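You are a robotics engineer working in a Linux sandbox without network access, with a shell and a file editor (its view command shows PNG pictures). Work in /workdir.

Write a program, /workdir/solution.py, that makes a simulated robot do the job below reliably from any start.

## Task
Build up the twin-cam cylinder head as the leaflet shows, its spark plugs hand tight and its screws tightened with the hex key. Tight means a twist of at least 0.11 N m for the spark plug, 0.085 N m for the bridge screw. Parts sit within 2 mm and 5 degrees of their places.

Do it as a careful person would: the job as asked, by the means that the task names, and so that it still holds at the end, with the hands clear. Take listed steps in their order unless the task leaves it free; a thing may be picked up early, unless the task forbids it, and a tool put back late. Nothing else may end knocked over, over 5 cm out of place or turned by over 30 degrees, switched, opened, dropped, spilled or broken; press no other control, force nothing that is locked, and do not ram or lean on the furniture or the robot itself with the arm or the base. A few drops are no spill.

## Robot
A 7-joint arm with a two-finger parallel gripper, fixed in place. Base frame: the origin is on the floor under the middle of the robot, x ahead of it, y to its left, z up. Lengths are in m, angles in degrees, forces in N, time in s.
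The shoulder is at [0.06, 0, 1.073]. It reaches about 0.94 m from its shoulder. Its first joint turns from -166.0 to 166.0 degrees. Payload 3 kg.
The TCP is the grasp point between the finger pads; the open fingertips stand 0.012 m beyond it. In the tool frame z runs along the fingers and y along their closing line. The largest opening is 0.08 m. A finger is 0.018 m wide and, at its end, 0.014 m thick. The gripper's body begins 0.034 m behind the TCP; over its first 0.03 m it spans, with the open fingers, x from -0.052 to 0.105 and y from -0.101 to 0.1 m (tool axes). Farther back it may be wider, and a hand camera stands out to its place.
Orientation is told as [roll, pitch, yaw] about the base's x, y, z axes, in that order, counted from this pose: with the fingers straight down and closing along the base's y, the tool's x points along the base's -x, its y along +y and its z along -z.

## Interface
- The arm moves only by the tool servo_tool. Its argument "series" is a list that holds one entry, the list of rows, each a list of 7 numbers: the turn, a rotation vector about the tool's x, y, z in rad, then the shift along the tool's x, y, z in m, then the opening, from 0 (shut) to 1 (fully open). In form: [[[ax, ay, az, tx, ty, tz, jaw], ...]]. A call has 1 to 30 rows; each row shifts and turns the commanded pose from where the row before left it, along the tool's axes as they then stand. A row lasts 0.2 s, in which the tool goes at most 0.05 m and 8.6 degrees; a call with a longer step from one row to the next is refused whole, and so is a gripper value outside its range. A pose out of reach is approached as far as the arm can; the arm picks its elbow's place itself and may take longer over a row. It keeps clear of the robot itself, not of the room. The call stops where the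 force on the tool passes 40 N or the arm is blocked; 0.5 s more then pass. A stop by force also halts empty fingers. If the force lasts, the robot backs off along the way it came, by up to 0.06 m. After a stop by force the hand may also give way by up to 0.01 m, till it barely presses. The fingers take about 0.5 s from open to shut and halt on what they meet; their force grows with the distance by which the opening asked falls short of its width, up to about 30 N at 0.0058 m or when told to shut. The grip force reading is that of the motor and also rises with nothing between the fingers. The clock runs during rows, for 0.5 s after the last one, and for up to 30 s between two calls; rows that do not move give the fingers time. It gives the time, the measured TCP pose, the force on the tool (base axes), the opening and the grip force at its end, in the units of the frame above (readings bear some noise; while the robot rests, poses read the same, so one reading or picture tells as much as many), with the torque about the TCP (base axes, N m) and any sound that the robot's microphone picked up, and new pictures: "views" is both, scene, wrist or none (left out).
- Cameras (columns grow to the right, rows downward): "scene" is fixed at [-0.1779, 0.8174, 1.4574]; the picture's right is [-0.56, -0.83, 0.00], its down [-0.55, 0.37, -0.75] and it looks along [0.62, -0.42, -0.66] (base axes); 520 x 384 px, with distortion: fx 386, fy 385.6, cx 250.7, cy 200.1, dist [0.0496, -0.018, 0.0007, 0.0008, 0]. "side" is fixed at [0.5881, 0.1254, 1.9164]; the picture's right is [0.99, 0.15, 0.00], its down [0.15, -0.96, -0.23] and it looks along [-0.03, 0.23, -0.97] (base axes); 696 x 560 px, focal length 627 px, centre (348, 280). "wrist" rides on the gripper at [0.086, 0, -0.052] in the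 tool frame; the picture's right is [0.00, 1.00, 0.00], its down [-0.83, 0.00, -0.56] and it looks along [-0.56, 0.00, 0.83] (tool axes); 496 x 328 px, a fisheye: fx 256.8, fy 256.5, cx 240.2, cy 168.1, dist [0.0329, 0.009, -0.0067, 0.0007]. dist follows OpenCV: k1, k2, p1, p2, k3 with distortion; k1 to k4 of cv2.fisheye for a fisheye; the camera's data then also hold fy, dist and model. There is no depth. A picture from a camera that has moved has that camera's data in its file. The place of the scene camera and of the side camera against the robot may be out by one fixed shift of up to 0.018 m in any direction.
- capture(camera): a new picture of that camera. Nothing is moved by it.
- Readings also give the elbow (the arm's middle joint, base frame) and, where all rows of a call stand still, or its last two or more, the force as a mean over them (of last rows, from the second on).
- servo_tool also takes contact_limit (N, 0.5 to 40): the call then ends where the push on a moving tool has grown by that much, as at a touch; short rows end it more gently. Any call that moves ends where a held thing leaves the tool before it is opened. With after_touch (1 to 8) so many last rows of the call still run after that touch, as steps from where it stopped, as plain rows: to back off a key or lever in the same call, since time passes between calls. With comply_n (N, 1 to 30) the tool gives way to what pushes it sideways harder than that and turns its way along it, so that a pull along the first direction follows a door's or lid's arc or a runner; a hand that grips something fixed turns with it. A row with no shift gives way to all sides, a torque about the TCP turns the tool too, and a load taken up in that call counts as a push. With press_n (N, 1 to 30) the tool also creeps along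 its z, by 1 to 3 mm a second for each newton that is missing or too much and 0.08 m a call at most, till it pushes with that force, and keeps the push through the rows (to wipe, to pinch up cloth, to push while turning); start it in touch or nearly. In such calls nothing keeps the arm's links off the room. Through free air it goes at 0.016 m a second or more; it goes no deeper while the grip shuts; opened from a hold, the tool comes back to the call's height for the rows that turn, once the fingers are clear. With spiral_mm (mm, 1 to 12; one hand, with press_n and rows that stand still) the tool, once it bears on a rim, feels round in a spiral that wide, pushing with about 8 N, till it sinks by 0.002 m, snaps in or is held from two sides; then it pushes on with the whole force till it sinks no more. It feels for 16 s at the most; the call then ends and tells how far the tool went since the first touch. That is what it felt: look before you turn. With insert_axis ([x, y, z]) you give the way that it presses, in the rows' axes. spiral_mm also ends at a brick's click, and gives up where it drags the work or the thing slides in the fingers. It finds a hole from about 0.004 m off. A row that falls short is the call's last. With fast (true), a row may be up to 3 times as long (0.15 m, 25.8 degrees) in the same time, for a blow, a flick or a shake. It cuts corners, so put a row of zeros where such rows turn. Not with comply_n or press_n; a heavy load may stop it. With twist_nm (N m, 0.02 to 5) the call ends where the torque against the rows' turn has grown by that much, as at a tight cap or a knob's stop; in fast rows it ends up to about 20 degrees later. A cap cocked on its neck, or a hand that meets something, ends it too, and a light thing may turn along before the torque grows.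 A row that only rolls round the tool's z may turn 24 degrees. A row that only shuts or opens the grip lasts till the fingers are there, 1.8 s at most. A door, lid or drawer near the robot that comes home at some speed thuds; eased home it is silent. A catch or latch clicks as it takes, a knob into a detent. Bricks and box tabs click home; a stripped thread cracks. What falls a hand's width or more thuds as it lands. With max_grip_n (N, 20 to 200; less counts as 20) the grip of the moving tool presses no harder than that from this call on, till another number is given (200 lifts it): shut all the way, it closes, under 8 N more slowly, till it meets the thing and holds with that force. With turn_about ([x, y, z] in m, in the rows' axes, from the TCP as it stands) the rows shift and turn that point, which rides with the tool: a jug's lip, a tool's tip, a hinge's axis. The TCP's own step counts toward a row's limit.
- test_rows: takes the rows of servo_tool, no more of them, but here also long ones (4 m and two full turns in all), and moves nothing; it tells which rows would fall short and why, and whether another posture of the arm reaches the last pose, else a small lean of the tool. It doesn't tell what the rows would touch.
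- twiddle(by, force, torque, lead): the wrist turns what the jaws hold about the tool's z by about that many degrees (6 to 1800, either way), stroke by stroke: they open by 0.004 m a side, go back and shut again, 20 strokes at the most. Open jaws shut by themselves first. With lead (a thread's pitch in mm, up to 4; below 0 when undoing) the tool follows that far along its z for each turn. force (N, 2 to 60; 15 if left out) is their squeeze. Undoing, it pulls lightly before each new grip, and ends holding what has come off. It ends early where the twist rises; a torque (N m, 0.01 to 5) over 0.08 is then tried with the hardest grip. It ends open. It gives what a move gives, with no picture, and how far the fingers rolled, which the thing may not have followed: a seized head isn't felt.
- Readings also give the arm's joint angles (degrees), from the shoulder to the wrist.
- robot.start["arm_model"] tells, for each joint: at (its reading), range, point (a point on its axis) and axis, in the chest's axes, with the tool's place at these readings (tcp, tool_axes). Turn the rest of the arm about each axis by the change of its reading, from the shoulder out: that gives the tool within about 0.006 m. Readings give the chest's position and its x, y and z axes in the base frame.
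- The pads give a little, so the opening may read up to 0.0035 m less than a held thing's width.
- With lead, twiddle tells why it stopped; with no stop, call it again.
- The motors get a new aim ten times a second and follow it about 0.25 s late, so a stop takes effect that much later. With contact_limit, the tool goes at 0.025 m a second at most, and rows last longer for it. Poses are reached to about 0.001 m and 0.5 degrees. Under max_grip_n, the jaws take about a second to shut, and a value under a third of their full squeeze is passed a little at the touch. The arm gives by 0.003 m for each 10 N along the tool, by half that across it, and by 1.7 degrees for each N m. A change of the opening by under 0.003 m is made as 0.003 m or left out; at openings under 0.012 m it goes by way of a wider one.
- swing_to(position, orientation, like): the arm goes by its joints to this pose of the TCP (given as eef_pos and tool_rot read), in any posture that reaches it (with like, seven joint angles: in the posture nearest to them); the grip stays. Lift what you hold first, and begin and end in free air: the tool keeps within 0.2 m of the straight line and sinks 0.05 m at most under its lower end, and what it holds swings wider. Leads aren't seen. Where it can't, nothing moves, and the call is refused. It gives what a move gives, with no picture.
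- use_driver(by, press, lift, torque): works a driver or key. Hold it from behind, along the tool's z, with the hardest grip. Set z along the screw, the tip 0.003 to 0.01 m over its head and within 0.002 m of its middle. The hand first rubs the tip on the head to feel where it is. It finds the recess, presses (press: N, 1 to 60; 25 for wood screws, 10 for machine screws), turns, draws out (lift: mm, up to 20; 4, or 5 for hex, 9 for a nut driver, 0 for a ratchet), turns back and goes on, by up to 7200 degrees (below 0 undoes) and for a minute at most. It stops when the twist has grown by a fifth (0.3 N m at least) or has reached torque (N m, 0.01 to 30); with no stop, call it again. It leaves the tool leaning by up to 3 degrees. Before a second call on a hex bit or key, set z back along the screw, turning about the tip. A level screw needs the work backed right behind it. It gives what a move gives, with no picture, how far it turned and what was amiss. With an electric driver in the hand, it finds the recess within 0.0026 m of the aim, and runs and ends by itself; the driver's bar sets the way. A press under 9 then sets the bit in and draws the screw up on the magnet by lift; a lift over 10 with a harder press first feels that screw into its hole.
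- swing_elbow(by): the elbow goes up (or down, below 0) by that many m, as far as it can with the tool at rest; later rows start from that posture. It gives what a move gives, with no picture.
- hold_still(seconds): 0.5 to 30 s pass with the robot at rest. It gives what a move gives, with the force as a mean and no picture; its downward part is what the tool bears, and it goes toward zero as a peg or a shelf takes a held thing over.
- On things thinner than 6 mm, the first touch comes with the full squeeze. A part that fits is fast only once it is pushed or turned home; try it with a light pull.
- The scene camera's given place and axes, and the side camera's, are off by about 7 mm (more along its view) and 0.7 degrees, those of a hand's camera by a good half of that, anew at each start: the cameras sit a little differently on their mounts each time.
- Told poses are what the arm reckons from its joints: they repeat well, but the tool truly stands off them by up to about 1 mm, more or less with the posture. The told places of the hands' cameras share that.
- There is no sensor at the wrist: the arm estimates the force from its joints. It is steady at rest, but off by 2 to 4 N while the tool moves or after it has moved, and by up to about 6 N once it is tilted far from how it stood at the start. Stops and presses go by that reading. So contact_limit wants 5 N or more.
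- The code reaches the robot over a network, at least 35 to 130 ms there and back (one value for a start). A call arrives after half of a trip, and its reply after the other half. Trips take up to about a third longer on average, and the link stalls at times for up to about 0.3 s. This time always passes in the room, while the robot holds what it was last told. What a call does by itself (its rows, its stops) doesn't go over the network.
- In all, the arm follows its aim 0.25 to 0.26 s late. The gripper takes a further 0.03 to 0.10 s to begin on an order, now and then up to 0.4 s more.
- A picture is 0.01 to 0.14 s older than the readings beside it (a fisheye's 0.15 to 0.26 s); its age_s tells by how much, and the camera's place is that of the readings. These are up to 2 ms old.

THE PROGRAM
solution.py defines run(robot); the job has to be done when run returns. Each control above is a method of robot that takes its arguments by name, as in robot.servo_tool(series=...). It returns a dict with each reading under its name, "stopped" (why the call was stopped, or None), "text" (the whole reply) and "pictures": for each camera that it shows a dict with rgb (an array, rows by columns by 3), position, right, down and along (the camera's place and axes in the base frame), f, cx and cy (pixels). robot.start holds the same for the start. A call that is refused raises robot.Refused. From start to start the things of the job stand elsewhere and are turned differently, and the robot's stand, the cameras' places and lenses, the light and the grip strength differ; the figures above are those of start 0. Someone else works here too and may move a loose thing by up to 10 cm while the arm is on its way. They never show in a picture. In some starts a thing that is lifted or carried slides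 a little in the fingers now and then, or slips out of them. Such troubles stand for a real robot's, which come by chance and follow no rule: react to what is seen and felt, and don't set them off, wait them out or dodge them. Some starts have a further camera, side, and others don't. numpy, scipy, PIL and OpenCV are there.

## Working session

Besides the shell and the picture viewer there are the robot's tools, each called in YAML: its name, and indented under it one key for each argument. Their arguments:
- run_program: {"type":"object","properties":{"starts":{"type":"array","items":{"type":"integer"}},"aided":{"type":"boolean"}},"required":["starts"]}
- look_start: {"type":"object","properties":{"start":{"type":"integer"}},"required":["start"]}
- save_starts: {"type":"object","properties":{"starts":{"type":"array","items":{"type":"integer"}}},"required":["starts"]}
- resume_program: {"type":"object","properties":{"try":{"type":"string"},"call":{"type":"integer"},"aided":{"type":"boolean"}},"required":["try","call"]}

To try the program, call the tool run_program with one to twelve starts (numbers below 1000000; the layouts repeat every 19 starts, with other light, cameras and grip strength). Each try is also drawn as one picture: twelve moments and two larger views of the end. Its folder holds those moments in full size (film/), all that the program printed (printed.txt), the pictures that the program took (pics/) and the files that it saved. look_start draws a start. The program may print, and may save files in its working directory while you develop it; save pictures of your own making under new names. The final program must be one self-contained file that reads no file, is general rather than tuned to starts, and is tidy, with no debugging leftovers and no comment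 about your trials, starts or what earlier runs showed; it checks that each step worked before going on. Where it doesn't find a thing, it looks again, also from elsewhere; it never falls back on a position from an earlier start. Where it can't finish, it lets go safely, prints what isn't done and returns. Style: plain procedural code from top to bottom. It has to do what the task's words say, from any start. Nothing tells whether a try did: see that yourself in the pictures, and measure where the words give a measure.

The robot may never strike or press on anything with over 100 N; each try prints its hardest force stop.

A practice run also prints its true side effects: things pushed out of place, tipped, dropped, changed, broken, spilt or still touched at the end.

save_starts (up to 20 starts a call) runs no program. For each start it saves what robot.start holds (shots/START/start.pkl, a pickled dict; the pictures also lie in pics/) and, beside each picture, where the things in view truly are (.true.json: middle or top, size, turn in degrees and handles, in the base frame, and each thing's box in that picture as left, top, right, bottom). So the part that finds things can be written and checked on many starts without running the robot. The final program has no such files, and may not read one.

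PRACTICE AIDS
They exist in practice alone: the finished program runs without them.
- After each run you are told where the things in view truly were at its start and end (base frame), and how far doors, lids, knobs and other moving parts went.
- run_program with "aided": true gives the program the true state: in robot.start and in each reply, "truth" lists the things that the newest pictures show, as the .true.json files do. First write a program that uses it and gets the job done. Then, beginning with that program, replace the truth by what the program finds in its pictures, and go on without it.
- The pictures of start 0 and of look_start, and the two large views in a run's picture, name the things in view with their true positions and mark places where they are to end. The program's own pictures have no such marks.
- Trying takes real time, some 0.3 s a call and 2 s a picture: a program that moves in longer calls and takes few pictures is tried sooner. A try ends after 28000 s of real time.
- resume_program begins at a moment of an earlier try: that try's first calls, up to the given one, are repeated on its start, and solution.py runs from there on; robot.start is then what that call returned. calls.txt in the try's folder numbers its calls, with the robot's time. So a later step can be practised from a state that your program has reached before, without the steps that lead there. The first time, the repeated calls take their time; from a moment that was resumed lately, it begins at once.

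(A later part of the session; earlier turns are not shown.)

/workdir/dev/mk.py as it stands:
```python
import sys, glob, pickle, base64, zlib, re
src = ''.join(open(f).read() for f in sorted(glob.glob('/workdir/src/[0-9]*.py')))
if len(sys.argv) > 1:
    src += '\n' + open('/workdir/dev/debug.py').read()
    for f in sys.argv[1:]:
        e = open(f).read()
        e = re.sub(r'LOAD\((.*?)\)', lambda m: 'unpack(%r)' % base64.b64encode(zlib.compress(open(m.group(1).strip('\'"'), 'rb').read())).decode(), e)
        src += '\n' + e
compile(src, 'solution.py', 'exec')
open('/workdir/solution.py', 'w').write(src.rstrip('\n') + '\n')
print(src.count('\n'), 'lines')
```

```bash
cd /workdir; python3 dev/mk.py; wc solution.py; cat src/65_move.py; cat src/80_job.py
```

```text
2464 lines
  2464  15615 119872 solution.py


# ---------------------------------------------------------------- getting about

def hand_points():
    """Points on the hand and on what it holds, in the tool's frame."""
    load = [apply(arm['held'], surface_of(arm['load']['kind']))] if arm['load'] else []
    return np.vstack([fingers(arm['opening']), PALM] + load)


def raised(poses, joints, levels):
    """Poses that the arm reaches with these joint angles, at higher levels; drawn in where those are out of reach."""
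    steps = np.maximum(0, levels - poses[:, 2, 3])[:, None] * Z
    wrists = chain(joints)[2][:, 5] - SHOULDER + steps
    steps[:, :2] = -1.1 * unit(wrists[:, :2]) * np.maximum(0, np.linalg.norm(wrists, axis=1) - STRETCH)[:, None]
    return np.array([shift(step) @ pose for step, pose in zip(steps, poses)])


def route(goal, height):
    """Poses along the arm's own easy way to a goal, at least this high over the bench, and clear of all things."""
    joints = np.linspace(solve_joints([arm['pose']], [arm['joints']])[0][0], solve_joints([goal])[0][0], 150)
    fine = chain(joints)[0]
    fine[0], fine[-1] = arm['pose'], goal
    level = np.maximum(fine[:, 2, 3], room['bench'] + height)
    if things:
        ground, to_map = relief(0.02)
        terrain = np.maximum(ground, 0.015), to_map
        clear = np.minimum(headroom(terrain, fine, hand_points()), arm_headroom(terrain, joints) - 0.025)
        level = maximum_filter1d(np.maximum(level, fine[:, 2, 3] + 0.02 - clear), 15)
    fine = raised(fine, joints, np.minimum(np.maximum.accumulate(level), np.maximum.accumulate(level[::-1])[::-1]))
    poses = [fine[0]]
    for pose in fine:
        off, askew = apart(poses[-1], pose)
        if off > 0.03 or askew > 6.3:
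            poses.append(pose)
    return poses + [fine[-1]]


def travel(goal, height=0.0):
    """Go over everything on the bench, and down to a pose. If its posture hinders it, the arm swings round high up."""
    try:
        move(*route(goal, height), goal)
    except Trouble:
        check_grip()
        high = raised(np.array([arm['pose'], goal]), np.array([arm['joints'], *solve_joints([goal])[0]]),
                      room['bench'] + 0.34)
        send(rows_along(high[:1]))
        angles = Rotation.from_matrix((high[1] @ DOWN)[:3, :3]).as_euler('xyz', degrees=True)
        call('swing_to', position=high[1][:3, 3].tolist(), orientation=angles.tolist(),
             like=solve_joints(high[1:])[0][0].tolist())
        move(high[1], goal)
    check_grip()


def make_room(goal):
    """Raise the elbow if the arm, the way it stands, would come too near something at a goal just below."""
    for needed in (0.02, 0.004):
        if arm_headroom(relief(0.008), solve_joints([goal], [arm['joints']])[0])[0] > needed:
            return
        call('swing_elbow', by=0.2)
    raise Trouble('there is no room for the arm')


def pictures_of(place, distance, n, facing=-Z):
    """Pictures of a place from n sides, as unlike as can be, facing about this way and past what the hand holds."""
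    views = np.array([viewpoint(place, distance + extra, spin, lean) @ shift(0, 0.07 if arm['load'] else 0, 0)
                      for extra in (0, 0.07) for spin in (-90, 0, 90, 180) for lean in (-20, 0, 20, 35, 50)])
    sights, maps = (views @ room['mount'])[:, :3, 2], surroundings(None)
    costs = tool_costs(views, np.full(len(views), 0.08), maps) + np.repeat([0, 3], len(views) // 2)
    spins = np.array([abs(spin_of(view) - spin_of(arm['pose'])) for view in views])
    costs += angle(sights, facing) / (20 if n > 1 else 5) + spins / 200
    costs[headroom(maps[13], views, hand_points()) < 0.015] = np.inf
    cams, spread = [], np.full(len(views), 45.0)
    for _ in range(n):
        best = np.argmin(costs - spread / 6)
        if np.isinf(costs[best]):
            raise Trouble('there is no room to look')
        travel(views[best], 0.1)
        cams.append(look())
        spread = np.minimum(spread, angle(sights, sights[best]))
    return cams


def take_stock(rows):
    search(survey(rows), dict(pose=room['head'] @ shift(0, -0.02, -DECK), half=(0.66, 0.32)))


def is_gone(cams, thing):
    """Whether pictures that ought to show a thing's outline do not."""
    outline, pose, seen, shown = outline_among(thing, thing['pose']), thing['pose'], 0, 0
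    for cam in cams:
        marks = outline(apply(inverse(pose), cam['pose'][:3, 3]))
        if len(marks):
            seen += edge_strength(cam, marks, pose[None]).sum()
            shown += sample(cam['clear'], project(cam, apply(pose, marks[None, :, :3]))).sum()
    return shown > 30 and seen < 0.2 * shown


def look_round(place, doubted=None):
    """Look afresh at the bench round a place: forget what has gone from there, and search for all that is missing."""
    below = np.array([*place[:2], room['bench']])
    cams = pictures_of(below, 0.24 + np.clip(place[2] - room['bench'] - 0.02, 0, 0.06), 3)
    gone = []
    for thing in things:
        near = thing['kind'] != 'leaflet' and np.linalg.norm((thing['pose'][:3, 3] - below)[:2]) < 0.18
        if not thing['fitted'] and thing is not arm['load'] and (thing is doubted or near and is_gone(cams, thing)):
            gone.append(thing)
    for thing in gone:
        forget(thing)
    tall = [thing for thing in gone if middle_of(thing['kind'], thing['pose'])[2] > room['bench'] + 0.05]
    search(cams, dict(pose=shift(below), half=(0.24, 0.24)), tall)
    for thing in gone:
        if thing['kind'] in missing():
            x, y, _ = apply(inverse(room['head']), middle_of(thing['kind'], thing['pose']))
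            cams = survey([(np.clip(y + aside, -0.25, 0.15), 0.28, x + aside * np.array([-1, 1]))
                           for aside in (-0.09, 0.09)])
            search(cams, dict(pose=room['head'] @ shift(x, y, -DECK), half=(0.3, 0.3)))


def find_again(thing):
    """A thing may not be where it was thought to be: look for it near there."""
    look_round(middle_of(thing['kind'], thing['pose']), thing)


def loose(kind):
    """The things of a kind that are not fitted. If none is known, the whole bench is searched."""
    for rows in (FIRST_ROWS, SECOND_ROWS, None):
        found = [thing for thing in of_kind(kind) if not thing['fitted']]
        if found:
            return found
        if rows is None:
            raise Lost('no %s is to be found' % kind)
        take_stock(rows)


# ---------------------------------------------------------------- the job

# In the leaflet's order: the kind, its seat in the head's frame, the height over the seat at which it is let go of,
# and how deep it has gone in by then.
PARTS = ([('plug', (x, 0, -0.012), 0.006, 0.006) for x in (-PLUG_X, PLUG_X)]
         + [('large tappet', (x, CAM_Y, -0.0146), 0.004, 0.0106) for x in BORE_X]
         + [('small tappet', (x, -CAM_Y, -0.0146), 0.004, 0.0106) for x in BORE_X]
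         + [('inlet cam', (0, CAM_Y, WALL), 0, 0.011), ('exhaust cam', (0, -CAM_Y, WALL), 0, 0.011)]
         + [('bridge', (x, 0, WALL), 0, 0.0085) for x in (-WALL_X, WALL_X)]
         + [('screw', (x, y, 0.0207), 0.009, 0.0108) for x in (-WALL_X, WALL_X) for y in (-SCREW_Y, SCREW_Y)])
TEETH = {'inlet cam': 2.0, 'exhaust cam': 1.3}       # a camshaft's roll at which a gap of its sprocket is on top
DRIVEN = 0.0067         # how far the key's tip goes below the top of a loose screw as it drives that home


def recover():
    """After a mishap: look for what has been dropped, or put down what is held so that it is taken anew."""
    arm['failed'].append(arm['aim'])
    thing = arm['load']
    if has_slipped():
        pose = arm['pose'] @ arm['held']
        thing['pose'], arm['load'] = shift(0, 0, room['bench'] - middle_of(thing['kind'], pose)[2]) @ pose, None
        set_jaws(arm['grip']['opening'])
        find_again(thing)
    elif thing and thing['kind'] != 'key':
        put_aside()


def persist(step, *arguments):
    """Take a step, anew after each mishap. Pictures that show nothing to go by raise a ValueError or an IndexError."""
    for tries in range(10):
        try:
            if tries:
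                recover()
            return step(*arguments)
        except (Trouble, ValueError, IndexError) as trouble:
            print('Trying again:', trouble)
    raise Lost('a step failed again and again')


def is_seated(thing, seat, views):
    """Whether a thing's pose, as these pictures gave it, is that of its seat.

    Of a screw only the head shows, and a camshaft may be rolled.
    """
    kind, points = thing['kind'], corners_of(thing['kind'])
    if kind == 'screw' or kind in CAMS:
        points = [0.028 * Z] if kind == 'screw' else [-0.1 * X, 0.1 * X]
    elif angle(seat[:3, 2], thing['pose'][:3, 2]) > 5.5:
        return False
    return all(seeming_shift(view, points, upright(kind, seat), thing['pose']) < 0.002 for view in views)


def sits(thing, seat):
    """Whether a picture shows a thing in its seat."""
    thing['pose'], cam = upright(thing['kind'], seat), look()
    return refit([cam], thing, 0.001, 1) > 0.4 and is_seated(thing, seat, [cam])


def second_look(thing, seat, cams=None):
    """The same from several sides. If the thing is not in its seat, this finds where it is."""
    cams, tries = cams or pictures_of(middle_of(thing['kind'], seat), 0.2, 3), []
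    for height in (0, 0.005, 0.01):
        thing['pose'] = upright(thing['kind'], shift(0, 0, height) @ seat)
        refit(cams, thing, 0.003, 5, (9, 6, 4))
        if thing['kind'] in CAMS:
            fit_roll(cams, thing, range(-60, 61, 15))
        tries.append((refit(cams, thing, 0.001, 2), thing['pose']))
    share, thing['pose'] = max(tries, key=lambda item: item[0])
    if share < 0.4 and not thing['fitted']:
        find_again(thing)
    return share >= 0.4 and is_seated(thing, seat, cams)


def press_home(thing, seat):
    """Press a thing down with the shut fingertips. Tells how far over its seat it stands; below zero if not felt."""
    thing['pose'] = seat
    costs, tools = grip_costs(thing['kind'], seat, (PRESS,), surroundings(thing))
    tool = arm['aim'] = tools[costs.argmin()]
    travel(shift(0, 0, 0.04) @ tool)
    set_jaws(0)
    move(shift(0, 0, 0.02) @ tool)
    high = lower(shift(0, 0, -0.003) @ tool, 8) - 0.003
    if high > 0.0015:
        push_down(22)
        high = arm['pose'][2, 3] - tool[2, 3]
    rise(0.04)
    return high


def tighten_plug(plug, seat):
    """Screw a plug in with the fingers; tells whether it has come tight at its seat's height."""
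    top = posture(apply(seat, 0.064 * Z), 45)
    travel(shift(0, 0, 0.04) @ top)
    set_jaws(0.04)
    lower(top)
    for _ in range(6):
        stopped = call('twiddle', by=1800, force=15, torque=0.2, lead=1.25)['stopped']
        if stopped:
            break
    set_jaws(0.04)
    rise(0.05)
    return bool(stopped) and (sits(plug, seat) or second_look(plug, seat))


def place(kind, seat, drop, depth):
    """Put a part of this kind into its seat, unless one that has been lost has fallen in by itself."""
    thing = dict(kind=kind, pose=seat, fitted=True)
    if kind in missing() and second_look(thing, seat) and (kind not in TAPPETS or press_home(thing, seat) > -0.0015):
        things.append(thing)
        thing['fitted'] = False
    else:
        tool = fetch(kind, shift(0, 0, drop) @ seat)
        thing = arm['load']
        insert(tool, depth)
    return thing


def lobe_contrast(cam, kind, pose):
    """How plainly a picture shows the noses of a camshaft's lobes where this pose puts them, on any background."""
    marks = outline_of(SHAPES[kind], apply(inverse(pose), cam['pose'][:3, 3]))
    noses = marks[(abs(marks[:, 0]) < 0.07) & (np.hypot(marks[:, 1], marks[:, 2]) > 0.016) & (abs(marks[:, 3]) < 0.5)]
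    if not len(noses):
        return 0.0
    return np.max([edge_strength(cam, np.hstack([noses[:, :6], np.tile(change, (len(noses), 1))]), pose[None])
                   for change in (LIGHTER, -LIGHTER, WARMER, -WARMER)], 0).mean()


def gauge_roll(thing, seat, cams):
    """How far a camshaft is rolled: roughly known by its lobes, and finely by the twenty teeth of its sprocket."""
    kind, roll = thing['kind'], heading((inverse(seat) @ thing['pose'])[1:3, 1])
    cam = pictures_of(apply(seat, -0.112 * X), 0.14, 1, seat[:3, :3] @ (1, 0, -0.6))[0]
    rims = circle(0.0243, 120) + grid(0.0015, 0.0015, 0.0003).reshape(-1, 1, 3)[..., :2]
    pixels = project(cam, apply(seat, np.insert(rims, 0, -0.112, axis=2)))
    light = hues(sample(cam['rgb'], pixels))[2]
    ripple = np.clip(light - gaussian_filter1d(light, 3, mode='wrap'), -0.15, 0.15) * sample(cam['clear'], pixels)
    wave = max(ripple @ np.exp(2j * np.pi * np.arange(120) / 6), key=abs)
    if abs(wave) > 3:
        steps = wrap(np.angle(wave, deg=True) + 20 * (TEETH[kind] - roll)) / 20 + np.array([0, -18, 18])
        roll += max(steps, key=lambda step: sum(lobe_contrast(view, kind, thing['pose'] @ turn(X, step))
                                                for view in cams + [cam]))
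    thing['pose'] = seat @ turn(X, roll)
    return roll


def roll_back(thing, seat):
    """Turn a camshaft that lies in its bearings till its lobes stand as they should."""
    plan, pose = best_pick([thing], grip_costs(thing['kind'], seat, (FIT,), surroundings(thing))[0]), thing['pose']
    if np.isfinite(plan['cost']) and approach(thing, plan['tool'], GRIPS[thing['kind']][plan['number']]['opening']):
        grasp(thing, plan['number'])
        send(rows_along([shift(0, 0, 0.001) @ seat @ inverse(pose) @ arm['pose']]) + still())
        let_go()


def confirm(thing, seat):
    """Whether a part that has just been put in sits as it should."""
    if thing['kind'] in RODS:
        return sits(thing, seat) or second_look(thing, seat)
    if thing['kind'] not in CAMS:
        high = press_home(thing, seat)
        if high < -0.0015:
            find_again(thing)
            return False
        return high < 0.0015 or second_look(thing, seat)
    for _ in range(4):
        cams = pictures_of(middle_of(thing['kind'], seat), 0.2, 3)
        if not second_look(thing, seat, cams):
            break
        if abs(gauge_roll(thing, seat, cams)) < 3:
            return True
        roll_back(thing, seat)
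    return False


def install(kind, seat, drop, depth):
    """Fit a part of this kind, anew if it does not come to sit as it should."""
    # A plug rests on its thread at first; the other parts drop into their seats.
    rest, fall = (shift(0, 0, drop) @ seat, 0) if kind == 'plug' else (seat, drop)
    for _ in range(4):
        thing = persist(place, kind, rest, fall, depth)
        if persist(confirm, thing, rest):
            break
    else:
        raise Lost('the %s does not come to sit in its place' % kind)
    if kind == 'plug':
        thing['tight'] = any(persist(tighten_plug, thing, seat) for _ in range(2))
    forget(thing)
    things.append(dict(thing, pose=seat, fitted=True))
    arm.update(failed=[], blocked=[])


def hold_key(screw):
    """Get the key into the hand so that it sits straight there."""
    for _ in range(3):
        fetch('key', room['head'] @ shift(0, -SCREW_Y, 0.18))
        gauge_key(posture(apply(screw['pose'], 0.168 * Z), 90))
        off, askew = apart(arm['held'], inverse(arm['grip']['pose']))
        if off < 0.007 and askew < 3.5 and arm['held'][2, 3] < inverse(arm['grip']['pose'])[2, 3] + 0.0025:
            return
        put_aside()
    raise Trouble('the key does not sit straight in the fingers')


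def tighten_screw(screw, spin):
    """Drive a screw home with the key; tells whether it has come tight, with the tip where it belongs."""
    hold_key(screw)
    top, tip = apply(screw['pose'], 0.0306 * Z), apply(arm['held'], TIP)
    tools = [posture(top + 0.0065 * Z, spin, lean) @ shift(-tip) for lean in np.arange(0, 5, 0.25)]
    stretches = np.linalg.norm(chain(solve_joints(tools)[0])[2][:, 5] - SHOULDER, axis=1)
    tool = arm['aim'] = tools[np.argmin(np.maximum(stretches, STRETCH))]       # it leans no more than reach calls for
    travel(shift(0, 0, 0.01) @ tool)
    settle(tool)
    for _ in range(8):
        stopped = call('use_driver', by=3600, press=10, lift=5, torque=0.25)['stopped']
        if stopped or has_slipped() or arm['pose'][2, 3] > tool[2, 3]:      # or the key creeps out of the grip
            break
        if angle(arm['pose'][:3, 2], tool[:3, 2]) > 1.5:
            pivot = apply(arm['pose'], tip)
            send(rows_along([shift(pivot) @ swing(arm['pose'][:3, 2], tool[:3, 2]) @ shift(-pivot) @ arm['pose']]))
    end = arm['pose']       # on its way out the key is rocked about its shaft, so that it does not stick
    send(rows_along([end @ turn(Z, -0.5 - 2 * (n % 2)) @ shift(0, 0, -0.0012 * n) for n in range(1, 16)]))
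    check_grip()
    miss = apply(end, tip) - (top - DRIVEN * Z)
    return 'twist' in (stopped or '') and np.linalg.norm(miss[:2]) < 0.0045 and -0.005 < miss[2] < 0.003


def key_is_home():
    return any(key is not arm['load']
               and np.linalg.norm(key['pose'][:3, 3] - apply(stand['pose'], HOSTS['stand'][0][0])) < 0.008
               and abs(key['pose'][:3, 0] @ turn(Z, room['key yaw'])[:3, 0]) > 0.9
               for key in of_kind('key') for stand in of_kind('stand'))


def return_key():
    if not key_is_home():
        stand = loose('stand')[0]['pose']
        stow(fetch('key', shift(apply(stand, HOSTS['stand'][0][0])) @ turn(Z, room['key yaw']), (FIT, CARRY)))
    if not key_is_home():
        raise Trouble('the key does not stand as it did')


def prepare():
    persist(find_head)
    persist(take_stock, FIRST_ROWS)
    if missing():
        persist(take_stock, SECOND_ROWS)
    room['key yaw'] = heading(loose('key')[0]['pose'][:3, 0])
    room['spread'] = apply(inverse(room['head']), [middle_of(thing['kind'], thing['pose']) for thing in things])[:, :2]


def fitted(kind):
    return [thing for thing in of_kind(kind) if thing['fitted']]


def build():
    for kind, spot, drop, depth in PARTS:
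        seat = room['head'] @ shift(spot)
        if not any(apart(thing['pose'], seat)[0] < 0.005 for thing in fitted(kind)):
            install(kind, seat, drop, depth)
    for spin in 2 * (135, 60, 170, 100, 25):        # where the key misses a recess, it comes back turned another way
        for screw in fitted('screw'):
            screw['tight'] = screw.get('tight') or persist(tighten_screw, screw, spin)


def check_camshafts():
    """The later work may have rolled a camshaft in its bearings."""
    for kind, spot, _, _ in PARTS:
        if kind in CAMS and not all(persist(confirm, thing, room['head'] @ shift(spot)) for thing in fitted(kind)):
            print('Not done: the %s is not known to lie as it should' % kind)


def wind_up():
    """Put down whatever is still in the hand, and take the hand clear."""
    if arm['load'] and not has_slipped():
        put_aside()
    if 'head' in room:
        travel(posture(apply(room['head'], (0, -0.1, 0.25)), 0))


def report():
    for kind in dict.fromkeys(part[0] for part in PARTS):
        short = STOCK[kind][0] - len(fitted(kind))
        slack = sum(not thing.get('tight') for thing in fitted(kind)) if kind in RODS else 0
        if short or slack:
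            print('Not done: %s, %d not fitted and %d not known to be tight' % (kind, short, slack))
    if 'key yaw' not in room or not key_is_home():
        print('Not done: the key is not known to be back in its stand')


def attempt(step, *arguments):
    """Whether a step could be carried through."""
    try:
        step(*arguments)
        return True
    except Exception as reason:
        print('Stopped:', reason)
        return False


def run(robot):
    start_up(robot)
    if attempt(prepare):
        attempt(build)
        attempt(persist, return_key)
        attempt(check_camshafts)
    if not attempt(persist, wind_up) and arm['load']:
        attempt(lower, shift(0, 0, room['bench'] - arm['pose'][2, 3]) @ arm['pose'])
        attempt(let_go)
    report()
```

```bash
cd /workdir; cat src/50_survey.py; cat dev/t327.py; cat dev/t323.py; cat dev/r.py; ls /tmp/a.png
```

```text
# ---------------------------------------------------------------- finding things on the bench

def lying(height, pitch):
    return shift(0, 0, height) @ turn(Y, pitch)


# A bridge may fall on any of its four sides; it is turned over by way of standing on end.
SIDES = np.array([lying(0.009, roll) @ shift(0, 0, -0.009) for roll in range(0, 360, 90)])
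ON_END = shift(0, 0, 0.072) @ turn(X, 90) @ shift(0, 0, -0.009)

# For each kind, in the order of the search: how many there are, and the ways in which it rests on the bench.
STOCK = {
    'leaflet': (1, [shift(0, 0, 0)]),
    'key': (1, [shift(0, 0, 0.112), shift(0, 0, 0.0082) @ turn(X, 87)]),
    'inlet cam': (1, [shift(0, 0, 0.036), lying(0.018, 4)]),
    'exhaust cam': (1, [shift(0, 0, 0.036), lying(0.018, 4)]),
    'block': (1, [shift(0, 0, 0)]),
    'rack': (1, [shift(0, 0, 0)]),
    'bridge': (2, list(SIDES[:2])),
    'plug': (2, [lying(0.010, 90) @ shift(0, 0, -0.038)]),
    'large tappet': (4, [shift(0, 0, 0), lying(0.015, 90) @ shift(0, 0, -0.012)]),
    'small tappet': (4, [shift(0, 0, 0), lying(0.013, 90) @ shift(0, 0, -0.012), lying(0.024, 180)]),
    'screw': (4, [lying(0.0043, 84) @ shift(0, 0, -0.0155), lying(0.0306, 180)]),
    'stand': (1, [shift(0, 0, 0)]),
}
CAMS = 'inlet cam', 'exhaust cam'
TAPPETS = 'large tappet', 'small tappet'
RODS = 'plug', 'screw'
ROUND = TAPPETS + RODS


def hues(rgb):
    """Redness, blueness and brightness, on a log scale."""
    level = np.log(rgb + 2)
    return level[..., 0] - level[..., 1], level[..., 2] - level[..., 1], level.mean(-1)


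def learn_wood(cams):
    spots = apply(room['head'], grid(0.5, 0.15, 0.005) - [0, 0.04, DECK])
    seen = [sample(cam['rgb'], project(cam, spots))[sample(cam['clear'], project(cam, spots)) > 0.99] for cam in cams]
    red, blue, _ = hues(np.vstack(seen))
    yellowish = (blue < -0.2) & (red > 0.05) & (red < 0.5)
    room['wood'] = np.percentile(red[yellowish], 40), np.median(blue[yellowish])


def sort_colours(cam):
    """One layer for each colour, told against the bench's wood; all are zero where the picture does not count."""
    red, blue, light = hues(cv2.GaussianBlur(cam['rgb'], (0, 0), 0.6))
    red, blue = red - room['wood'][0], blue - room['wood'][1]
    wooden = np.hypot(red, blue) < 0.06
    light = light - (np.clip(np.median(light[wooden]), 4.3, 5.0) if wooden.sum() > 2000 else 4.7)
    grey, lit, dark = blue - red > 0.28, light > -1.3, light < -1.05
    label = np.select([red > 0.5, lit & (blue > 0.65), lit & (red < -0.38) & (blue < 0.28), dark & (blue - red < -0.2),
                       dark | (grey & (light < -0.55)), grey, blue > 0.15, red > 0.07],
                      [RED, BLUE, GREEN, SHADE, BLACK, STEEL, FLOOR, BROWN], WOOD)
    cam['colours'] = np.eye(len(COLOURS), dtype=np.float32)[label] * cam['clear'][..., None]


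def blank_out(cams, thing, spared=(BROWN, GREEN)):
    """Take a thing that is known out of the pictures' colour layers. Bases, on which others may lie, are spared."""
    for cam in cams:
        cam['colours'][covered(cam, thing['kind'], thing['pose'], 1, spared)] = 0


def colour_map(cams, spots):
    """The share of each colour at a grid of points, from the pictures that look most squarely down on them."""
    votes = np.zeros(spots.shape[:2] + (len(COLOURS),), np.float32)
    for cam in cams:
        square = np.clip(-unit(spots - cam['pose'][:3, 3])[..., 2], 0, 1)
        rows, columns = np.flatnonzero((square > 0.55).any(1)), np.flatnonzero((square > 0.55).any(0))
        if len(rows):
            part = np.s_[rows[0]:rows[-1] + 1, columns[0]:columns[-1] + 1]
            votes[part] += sample(cam['colours'], project(cam, spots[part])) * square[part][..., None] ** 12
    return votes / (votes.sum(2, keepdims=True) + 0.002)


def top_view(kind, rest, step):
    """A resting thing from above, as weights for its colours and for the rim around it, and its mean height."""
    corners = apply(rest, corners_of(kind))
    half = step * np.ceil((np.linalg.norm(corners[:, :2], axis=1).max() + 0.007) / step)
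    above = grid(half, half, step) + Z
    far, colour = cast(SHAPES[kind], apply(inverse(rest), above), -rest[2, :3])
    inside = np.isfinite(far)
    if kind == 'leaflet':
        inside &= above[..., 1] < 0.03
    colour[(colour == WHITE) | (colour == MIRROR)] = STEEL
    gap = step * cv2.distanceTransform(np.uint8(~inside), cv2.DIST_L2, 3)
    layers = {c: inside & (colour == c) for c in np.unique(colour[inside])}
    layers['rim'] = (gap > 0.0025) & (gap < 0.007) & ~np.isfinite(far)
    total = sum(layer.sum() ** 0.5 for layer in layers.values())
    return {c: np.float32(layer / layer.sum() ** 0.5 / total) for c, layer in layers.items()}, np.mean(1 - far[inside])


def on_bases(spots):
    """Points on the bench, raised on to the head's plate, the block or the rack where one of those stands there."""
    above, falls = spots + 0.1 * Z, np.full(spots.shape[:-1], 0.1)
    for base in of_kind('head') + of_kind('block') + of_kind('rack'):
        falls = np.minimum(falls, cast(SHAPES[base['kind']][:1], apply(inverse(base['pose']), above), -Z)[0])
    return above - falls[..., None] * Z


def likely_poses(cams, kind, zone):
    """Where the pictures look like a thing of this kind, as scores and poses, the best first."""
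    found, step = [], 0.0015 if size_of(kind) < 0.1 else 0.003
    for rest in STOCK[kind][1]:
        layers, height = top_view(kind, rest, step)
        spots = apply(zone['pose'], grid(*zone['half'], step))
        spots = on_bases(spots) if kind == 'screw' else spots
        shares = colour_map(cams, spots + height * Z)
        unknown = 1 - shares.sum(2)
        shares[..., BLACK] += shares[..., SHADE] * (kind != 'screw')        # a strip of shaded wood has a screw's size
        maps = {c: shares[..., c] for c in layers if c != 'rim'}
        bases = 0 if BROWN in maps else shares[..., BROWN] + 0.5 * shares[..., FLOOR]
        maps['rim'] = shares[..., WOOD] + shares[..., GREEN] + bases
        size = len(layers['rim'])
        best, best_yaw = np.zeros(unknown.shape), np.zeros(unknown.shape)
        yaws = range(-20, 21, 2) if kind == 'leaflet' else range(0, 360, 10 if size_of(kind) < 0.1 else 4)
        for yaw in [0] if kind in ROUND and abs(rest[2, 2]) > 0.9 else yaws:
            turned = cv2.getRotationMatrix2D((size // 2, size // 2), -yaw, 1)
            score = sum(cv2.filter2D(maps[c] + 0.5 * unknown, -1, cv2.warpAffine(layer, turned, (size, size)))
                        for c, layer in layers.items())
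            best_yaw[score > best] = yaw
            best = np.maximum(best, score)
        for _ in range(STOCK[kind][0] + 3):
            row, column = np.unravel_index(best.argmax(), best.shape)
            spot = shift(spots[row, column]) @ frame(zone['pose'][:3, :3])
            found.append((best[row, column], spot @ turn(Z, best_yaw[row, column]) @ rest))
            cv2.circle(best, (int(column), int(row)), 8, 0, -1)
    return sorted(found, key=lambda item: -item[0])


def best_views(cams, kind, pose, n=4):
    """The pictures that show a thing best, without what other things hide."""
    points = apply(pose, corners_of(kind)[::3])[None]
    views = [dict(cam, clear=cam['colours'].sum(2)) for cam in cams]
    merits = [sample(view['clear'], project(view, points)).mean()
              / np.linalg.norm(view['pose'][:3, 3] - pose[:3, 3]) ** 2 for view in views]
    return [views[i] for i in np.argsort(merits)[::-1][:n] if merits[i] > 0.35 * max(merits)]


def upright(kind, pose):
    """A round thing's pose, turned about its own axis so that its y axis is level."""
    if kind not in ROUND:
        return pose
    down = -pose[2, :3] if abs(pose[2, 2]) < 0.9 else pose[0, :3]
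    return pose @ turn(Z, heading(down))


def refit(views, thing, rise=0.0002, tilt=0.1, reaches=(6, 4, 2.5, 2)):
    """Set a thing's pose by its outline, and tell how well that fits. Its height and tilt may be out by so much."""
    kind, pose = thing['kind'], thing['pose']
    pose, share = fit_pose(views, outline_among(thing, pose), pose, (0.005, 0.005, rise, tilt, tilt, 5), reaches,
                           shift(middle_of(kind, pose)))
    thing['pose'] = upright(kind, pose)
    return share


def fit_roll(views, thing, rolls):
    """Turn a camshaft about its axis so that its lobes stand as the pictures show them."""
    tries = []
    for roll in rolls:
        pose = thing['pose'] @ turn(X, roll)
        outline = outline_among(thing, pose)

        def lobes(eye):
            marks = outline(eye)
            return marks[(abs(marks[:, 0]) < 0.07) & (np.hypot(marks[:, 1], marks[:, 2]) > 0.0115)]

        tries.append(fit_pose(views, lobes, pose, (1e-4, 1e-4, 1e-4, 8, 0.01, 0.01), (3, 2), pose))
    thing['pose'] = max(tries, key=lambda item: item[1])[0]


def lies_flat(thing):
    """Whether there is bare bench under all of a thing."""
    return headroom(relief(0.001, thing), thing['pose'][None], surface_of(thing['kind'])) > apply(
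        thing['pose'], surface_of(thing['kind']))[:, 2].min() - room['bench'] - 0.001


def gap_under(thing):
    """How far a thing's lowest points are over what lies beneath them; below zero if they are sunk into it."""
    points = apply(thing['pose'], corners_of(thing['kind']))
    above = points[points[:, 2] < points[:, 2].min() + 0.001] + 0.012 * Z
    falls = [cast(SHAPES[other['kind']], apply(inverse(other['pose']), above), -other['pose'][2, :3])[0].min()
             for other in things if other is not thing and other is not arm['load']]
    return min(above[:, 2].min() - room['bench'], *falls) - 0.012


def own_outline(view, thing):
    return outline_of(SHAPES[thing['kind']], apply(inverse(thing['pose']), view['pose'][:3, 3]), thing['pose'][2, :3])


def rough_fit(views, thing):
    """Shift a thing's pose, and tip that of a lying rod, to where its outline lies on the strongest edges."""
    kind, pose = thing['kind'], thing['pose']
    middle, rod = shift(middle_of(kind, pose)), kind in RODS and abs(pose[2, 2]) < 0.5
    tipped = [middle @ turn(pose[:3, 1], tip) @ inverse(middle) @ pose for tip in ((0, -15, 15) if rod else (0,))]
    steps = np.mgrid[-7.5:8:1.5, -7.5:8:1.5, -3:np.clip(3 - 1000 * gap_under(thing), 7, 24):1.5].reshape(3, -1).T / 1000
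    poses = np.repeat(tipped, len(steps), 0)
    poses[:, :3, 3] += np.tile(steps, (len(tipped), 1))
    outlines = [(view, own_outline(view, thing)) for view in views]
    scores = sum(edge_strength(view, marks[::1 + len(marks) // 80], poses).mean(1) for view, marks in outlines)
    thing['pose'] = poses[np.argmax(scores)]


def shown(views, thing):
    """One if the pictures show enough of a thing's outline, and less if it is mostly hidden."""
    outline, pose = outline_among(thing, thing['pose']), thing['pose']
    marks = [outline(apply(inverse(pose), view['pose'][:3, 3])) for view in views]
    seen = sum(sample(view['clear'], project(view, apply(pose, some[None, :, :3]))).sum()
               for view, some in zip(views, marks) if len(some))
    return min(1, seen / sum(len(own_outline(view, thing)) for view in views) / 0.5)


def locate(views, thing):
    """A thing's exact pose from several pictures, and how well its outline fits."""
    kind, first = thing['kind'], thing['pose']
    if kind not in GRIPS:
        return refit(views, thing)
    if kind == 'bridge' and abs(first[2, 1]) < 0.5:
        first = max(first @ SIDES, key=lambda pose: refit(views, dict(thing, pose=pose), reaches=(9, 6, 4, 2)))
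    tries = []
    for coarse in (False, True):
        thing['pose'] = first
        if coarse:
            rough_fit(views, thing)
        tries.append((refit(views, thing, 0.003, 6, (9, 6, 4, 2.5, 2)[coarse:]) * shown(views, thing), thing['pose']))
        if tries[-1][0] > 0.8:
            break
    share, thing['pose'] = max(tries, key=lambda item: item[0])
    if kind in CAMS:
        fit_roll(views, thing, range(0, 360, 20))
    if kind in CAMS or kind == 'key' and first[2, 2] > 0.9:
        return refit(views, thing, 0.001, 3)
    start, end = (middle_of(kind, pose) * [1, 1, 0] for pose in (first, thing['pose']))
    yaw = heading((thing['pose'] @ inverse(first))[:3, 0])
    flat = dict(thing, pose=shift(end) @ turn(Z, yaw) @ shift(-start) @ first)
    flat_share = refit(views, flat) * shown(views, flat)
    on_end = kind == 'screw' and first[2, 2] < -0.9
    if flat_share > share - 0.15 or abs(gap_under(thing)) > 0.003 or on_end or kind == 'screw' and lies_flat(thing):
        share, thing['pose'] = flat_share, flat['pose']
    return 0.0 if on_end and not lies_flat(thing) else share


def of_kind(kind):
    return [thing for thing in things if thing['kind'] == kind]


def missing():
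    return [kind for kind in STOCK if len(of_kind(kind)) < STOCK[kind][0]]


def add_thing(cams, thing):
    things.append(thing)
    blank_out(cams, thing)


def forget(thing):
    things[:] = [other for other in things if other is not thing]


def is_new(kind, pose):
    return kind in missing() and all(np.linalg.norm(middle_of(kind, pose) - middle_of(kind, other['pose'])) > 0.01
                                     for other in of_kind(kind))


def votes(cams, colour, poses, points):
    """For each pose, how many pictures show a colour at its points, less those that show another."""
    points = points @ poses[:, :3, :3].transpose(0, 2, 1) + poses[:, None, :3, 3]
    return sum(sample(2 * cam['colours'][..., colour] - cam['clear'], project(cam, points)).mean(1) for cam in cams)


def strewn_key(cams):
    """The likeliest pose of a key that rests in any way at all, with its handle on red and its shaft on black."""
    chance, poses, centre = np.random.default_rng(0), np.tile(np.eye(4), (30000, 1, 1)), np.zeros((1, 3))
    spots = np.vstack([on_level(cam, 4 * np.argwhere(cam['colours'][::4, ::4, RED])[:, ::-1], room['bench'] + height)
                       for cam in cams for height in np.arange(0.004, 0.17, 0.005)] + [centre])
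    poses[:, :3, 3] = chance.choice(spots, len(poses))
    poses = poses[(votes(cams, RED, poses, centre) > 1.5) & (headroom(relief(0.008), poses, centre) > 0.003)]
    if not len(poses):
        return None
    handle, shaft = np.mgrid[-32:33:8, -5:6:10, -6:7:12].reshape(3, -1).T / 1000, np.linspace(0.3 * TIP, TIP, 12)
    for spread in (3, 3, *np.geomspace(1, 0.04, 12)):
        poses = chance.choice(poses, 6000)
        poses[:, :3, :3] @= Rotation.from_rotvec(spread * chance.normal(0, (3, 0.5, 0.5), (6000, 3))).as_matrix()
        poses[:, :3, 3] += chance.normal(0, 0.005 * min(spread, 1), (6000, 3))
        sunk = np.clip(room['bench'] - (poses[:, 2, :3] @ corners_of('key').T).min(1) - poses[:, 2, 3], 0, 1)
        scores = votes(cams, RED, poses, handle) + 0.5 * votes(cams, BLACK, poses, shaft) - 100 * sunk
        poses = poses[np.argsort(-scores)[:100]]
    return poses[0]


def find_strewn_key(cams):
    for cam in cams:
        sort_colours(cam)
    key = dict(kind='key', pose=strewn_key(cams), fitted=False)
    views = [] if key['pose'] is None else best_views(cams, 'key', key['pose'])
    if len(views) > 1 and refit(views, key, 0.004, 8) * shown(views, key) > 0.6:
        things.append(key)


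def search(cams, zone, guesses=()):
    """Look through pictures for all that is missing. Guesses are things that may still be where they were."""
    for cam in cams:
        sort_colours(cam)
    for thing in things:
        if thing is not arm['load']:
            blank_out(cams, thing)
    for kind in missing():
        if kind == 'stand':
            for base in of_kind('block') + of_kind('rack'):
                blank_out(cams, base, ())
        poses = [pose for score, pose in likely_poses(cams, kind, zone) if score > (0.55 if kind in CAMS else 0.62)]
        poses += [thing['pose'] for thing in guesses if thing['kind'] == kind]
        for needed in (0.7, 0.45):      # the plainest matches are taken first
            for pose in poses:
                if is_new(kind, pose):
                    thing, views = dict(kind=kind, pose=pose, fitted=False), best_views(cams, kind, pose)
                    fits = len(views) > (kind in GRIPS) and (locate(views, thing) > needed or kind == 'leaflet')
                    if fits and is_new(kind, thing['pose']):
                        add_thing(cams, thing)
    if 'key' in missing():
        find_strewn_key([dict(cam) for cam in cams])


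def overhead(target, height):
    """An easy tool pose whose camera looks down on a point, as squarely as it can."""
    ways = np.array([(spin, lean) for spin in (0, 180) for lean in (-34, -20, 0, 20, 34, 50)])
    views = [viewpoint(target, height, *way) for way in ways]
    joints, reached = solve_joints(views)
    slant = np.array([angle((view @ room['mount'])[:3, 2], -Z) for view in views])
    costs = slant / 15 + 6 * strain(joints) + abs(ways[:, 0] - spin_of(arm['pose'])) / 300 + 100 * ~reached
    return views[costs.argmin()]


def survey(rows):
    """Pictures from above of the bench, along rows of (y, height, x's) in the head's frame."""
    cams = []
    for y, height, xs in rows:
        for x in xs:
            spot = apply(room['head'], (x, y, -DECK))
            if radius(spot) < 0.98:
                spot -= unit((spot - SHOULDER) * [1, 1, 0]) * max(0, radius(spot) - 0.85)
                view = overhead(spot, height)
                spare = min(view[2, 3] - room['bench'] - 0.16,
                            headroom(relief(0.02), view[None], hand_points())[0] - 0.03)
                travel(shift(0, 0, max(0, -spare)) @ view, 0.17)
                cams.append(look())
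    return cams


FIRST_ROWS = [(-0.17, 0.27, np.linspace(-0.51, 0.51, 7)), (-0.02, 0.35, (0.42, 0.25, -0.25, -0.42)),
              (0.12, 0.27, np.linspace(-0.51, 0.51, 7))]
SECOND_ROWS = [(y, 0.22, np.linspace(-0.56, 0.56, 8)) for y in (-0.24, -0.06, 0.17)]
import sys; sys.path.insert(0,'/workdir/dev')
from lib import *
run='053_start250/'
ns=sorted(int(f[-8:-4]) for f in glob.glob('/workdir/runs/'+run+'c0*.pkl'))
state(run,ns[-1]); st=of_kind('stand'); print([t['kind'] for t in things])
p=apply(st[0]['pose'],np.array([[0,0,0.112]]))
print(p, radius(p))
ims=[]
for n in ns:
    if n>110: break
    cam=state(run,n)
    px=project(cam,p)[0]
    if -10<px[0]<506 and -10<px[1]<338 and np.linalg.norm(cam['pose'][:3,3]-p)<0.4:
        im=np.ascontiguousarray(np.clip(cam['rgb'],0,255).astype(np.uint8)[::-1,::-1,::-1])
        ims.append(label(im,'%d'%n))
sheet(ims[:6],3)
import sys; sys.path.insert(0,'/workdir/dev')
from lib import *
import re
def show(v):
    h = inverse(room['head']) @ v
    return '<%.1f %.1f %.1f|%.2f %.2f %.2f>' % (*(h[:3, 3] * 1000), *h[:3, 2])
def first_survey(run):
    L=open('/workdir/runs/'+run+'log.txt').read().split('\n')
    a=[int(l.split()[0]) for l in L if 'take_stock' in l][0]; b=[int(l.split()[0]) for l in L if 'search ->' in l][0]
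    ns=[n for n in sorted(int(f[-8:-4]) for f in glob.glob('/workdir/runs/'+run+'c0*.pkl')) if a<n<=b]
    later=[n for n in sorted(int(f[-8:-4]) for f in glob.glob('/workdir/runs/'+run+'c0*.pkl')) if n>b][0]
    cams=[state(run,n) for n in ns]; state(run,later)
    return cams
for run in sys.argv[1:]:
    cams=first_survey(run+'/')
    old=[t['pose'] for t in things if t['kind']=='screw']
    things[:]=[t for t in things if t['kind'] not in('screw','stand')]
    for cam in cams: sort_colours(cam)
    for t in things: blank_out(cams,t)
    zone=dict(pose=room['head'] @ shift(0, -0.02, -DECK), half=(0.66, 0.32))
    print(run, 'had', len(old))
    for s,p in likely_poses(cams,'screw',zone):
        if s>0.5:
            t=dict(kind='screw',pose=p,fitted=False); v=best_views(cams,'screw',p)
            sh=locate(v,t) if len(v)>1 else -1
            known=any(np.linalg.norm(middle_of('screw',t['pose'])-middle_of('screw',o))<0.004 for o in old)
            if p[2,2]>-0.9 or (s>0.62 and sh>0.3): print('  %.2f'%s,show(p),len(v),'%.2f'%sh,show(t['pose']),'known' if known else '')
CP = LOAD('/workdir/runs/051_start246/cp_191.pkl')
check_camshafts = lambda: None
def build():
    for kind, spot, drop, depth in PARTS[:6]:
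        seat = room['head'] @ shift(spot)
        if not any(apart(thing['pose'], seat)[0] < 0.005 for thing in fitted(kind)):
            install(kind, seat, drop, depth)
report = lambda: None
/tmp/a.png
```

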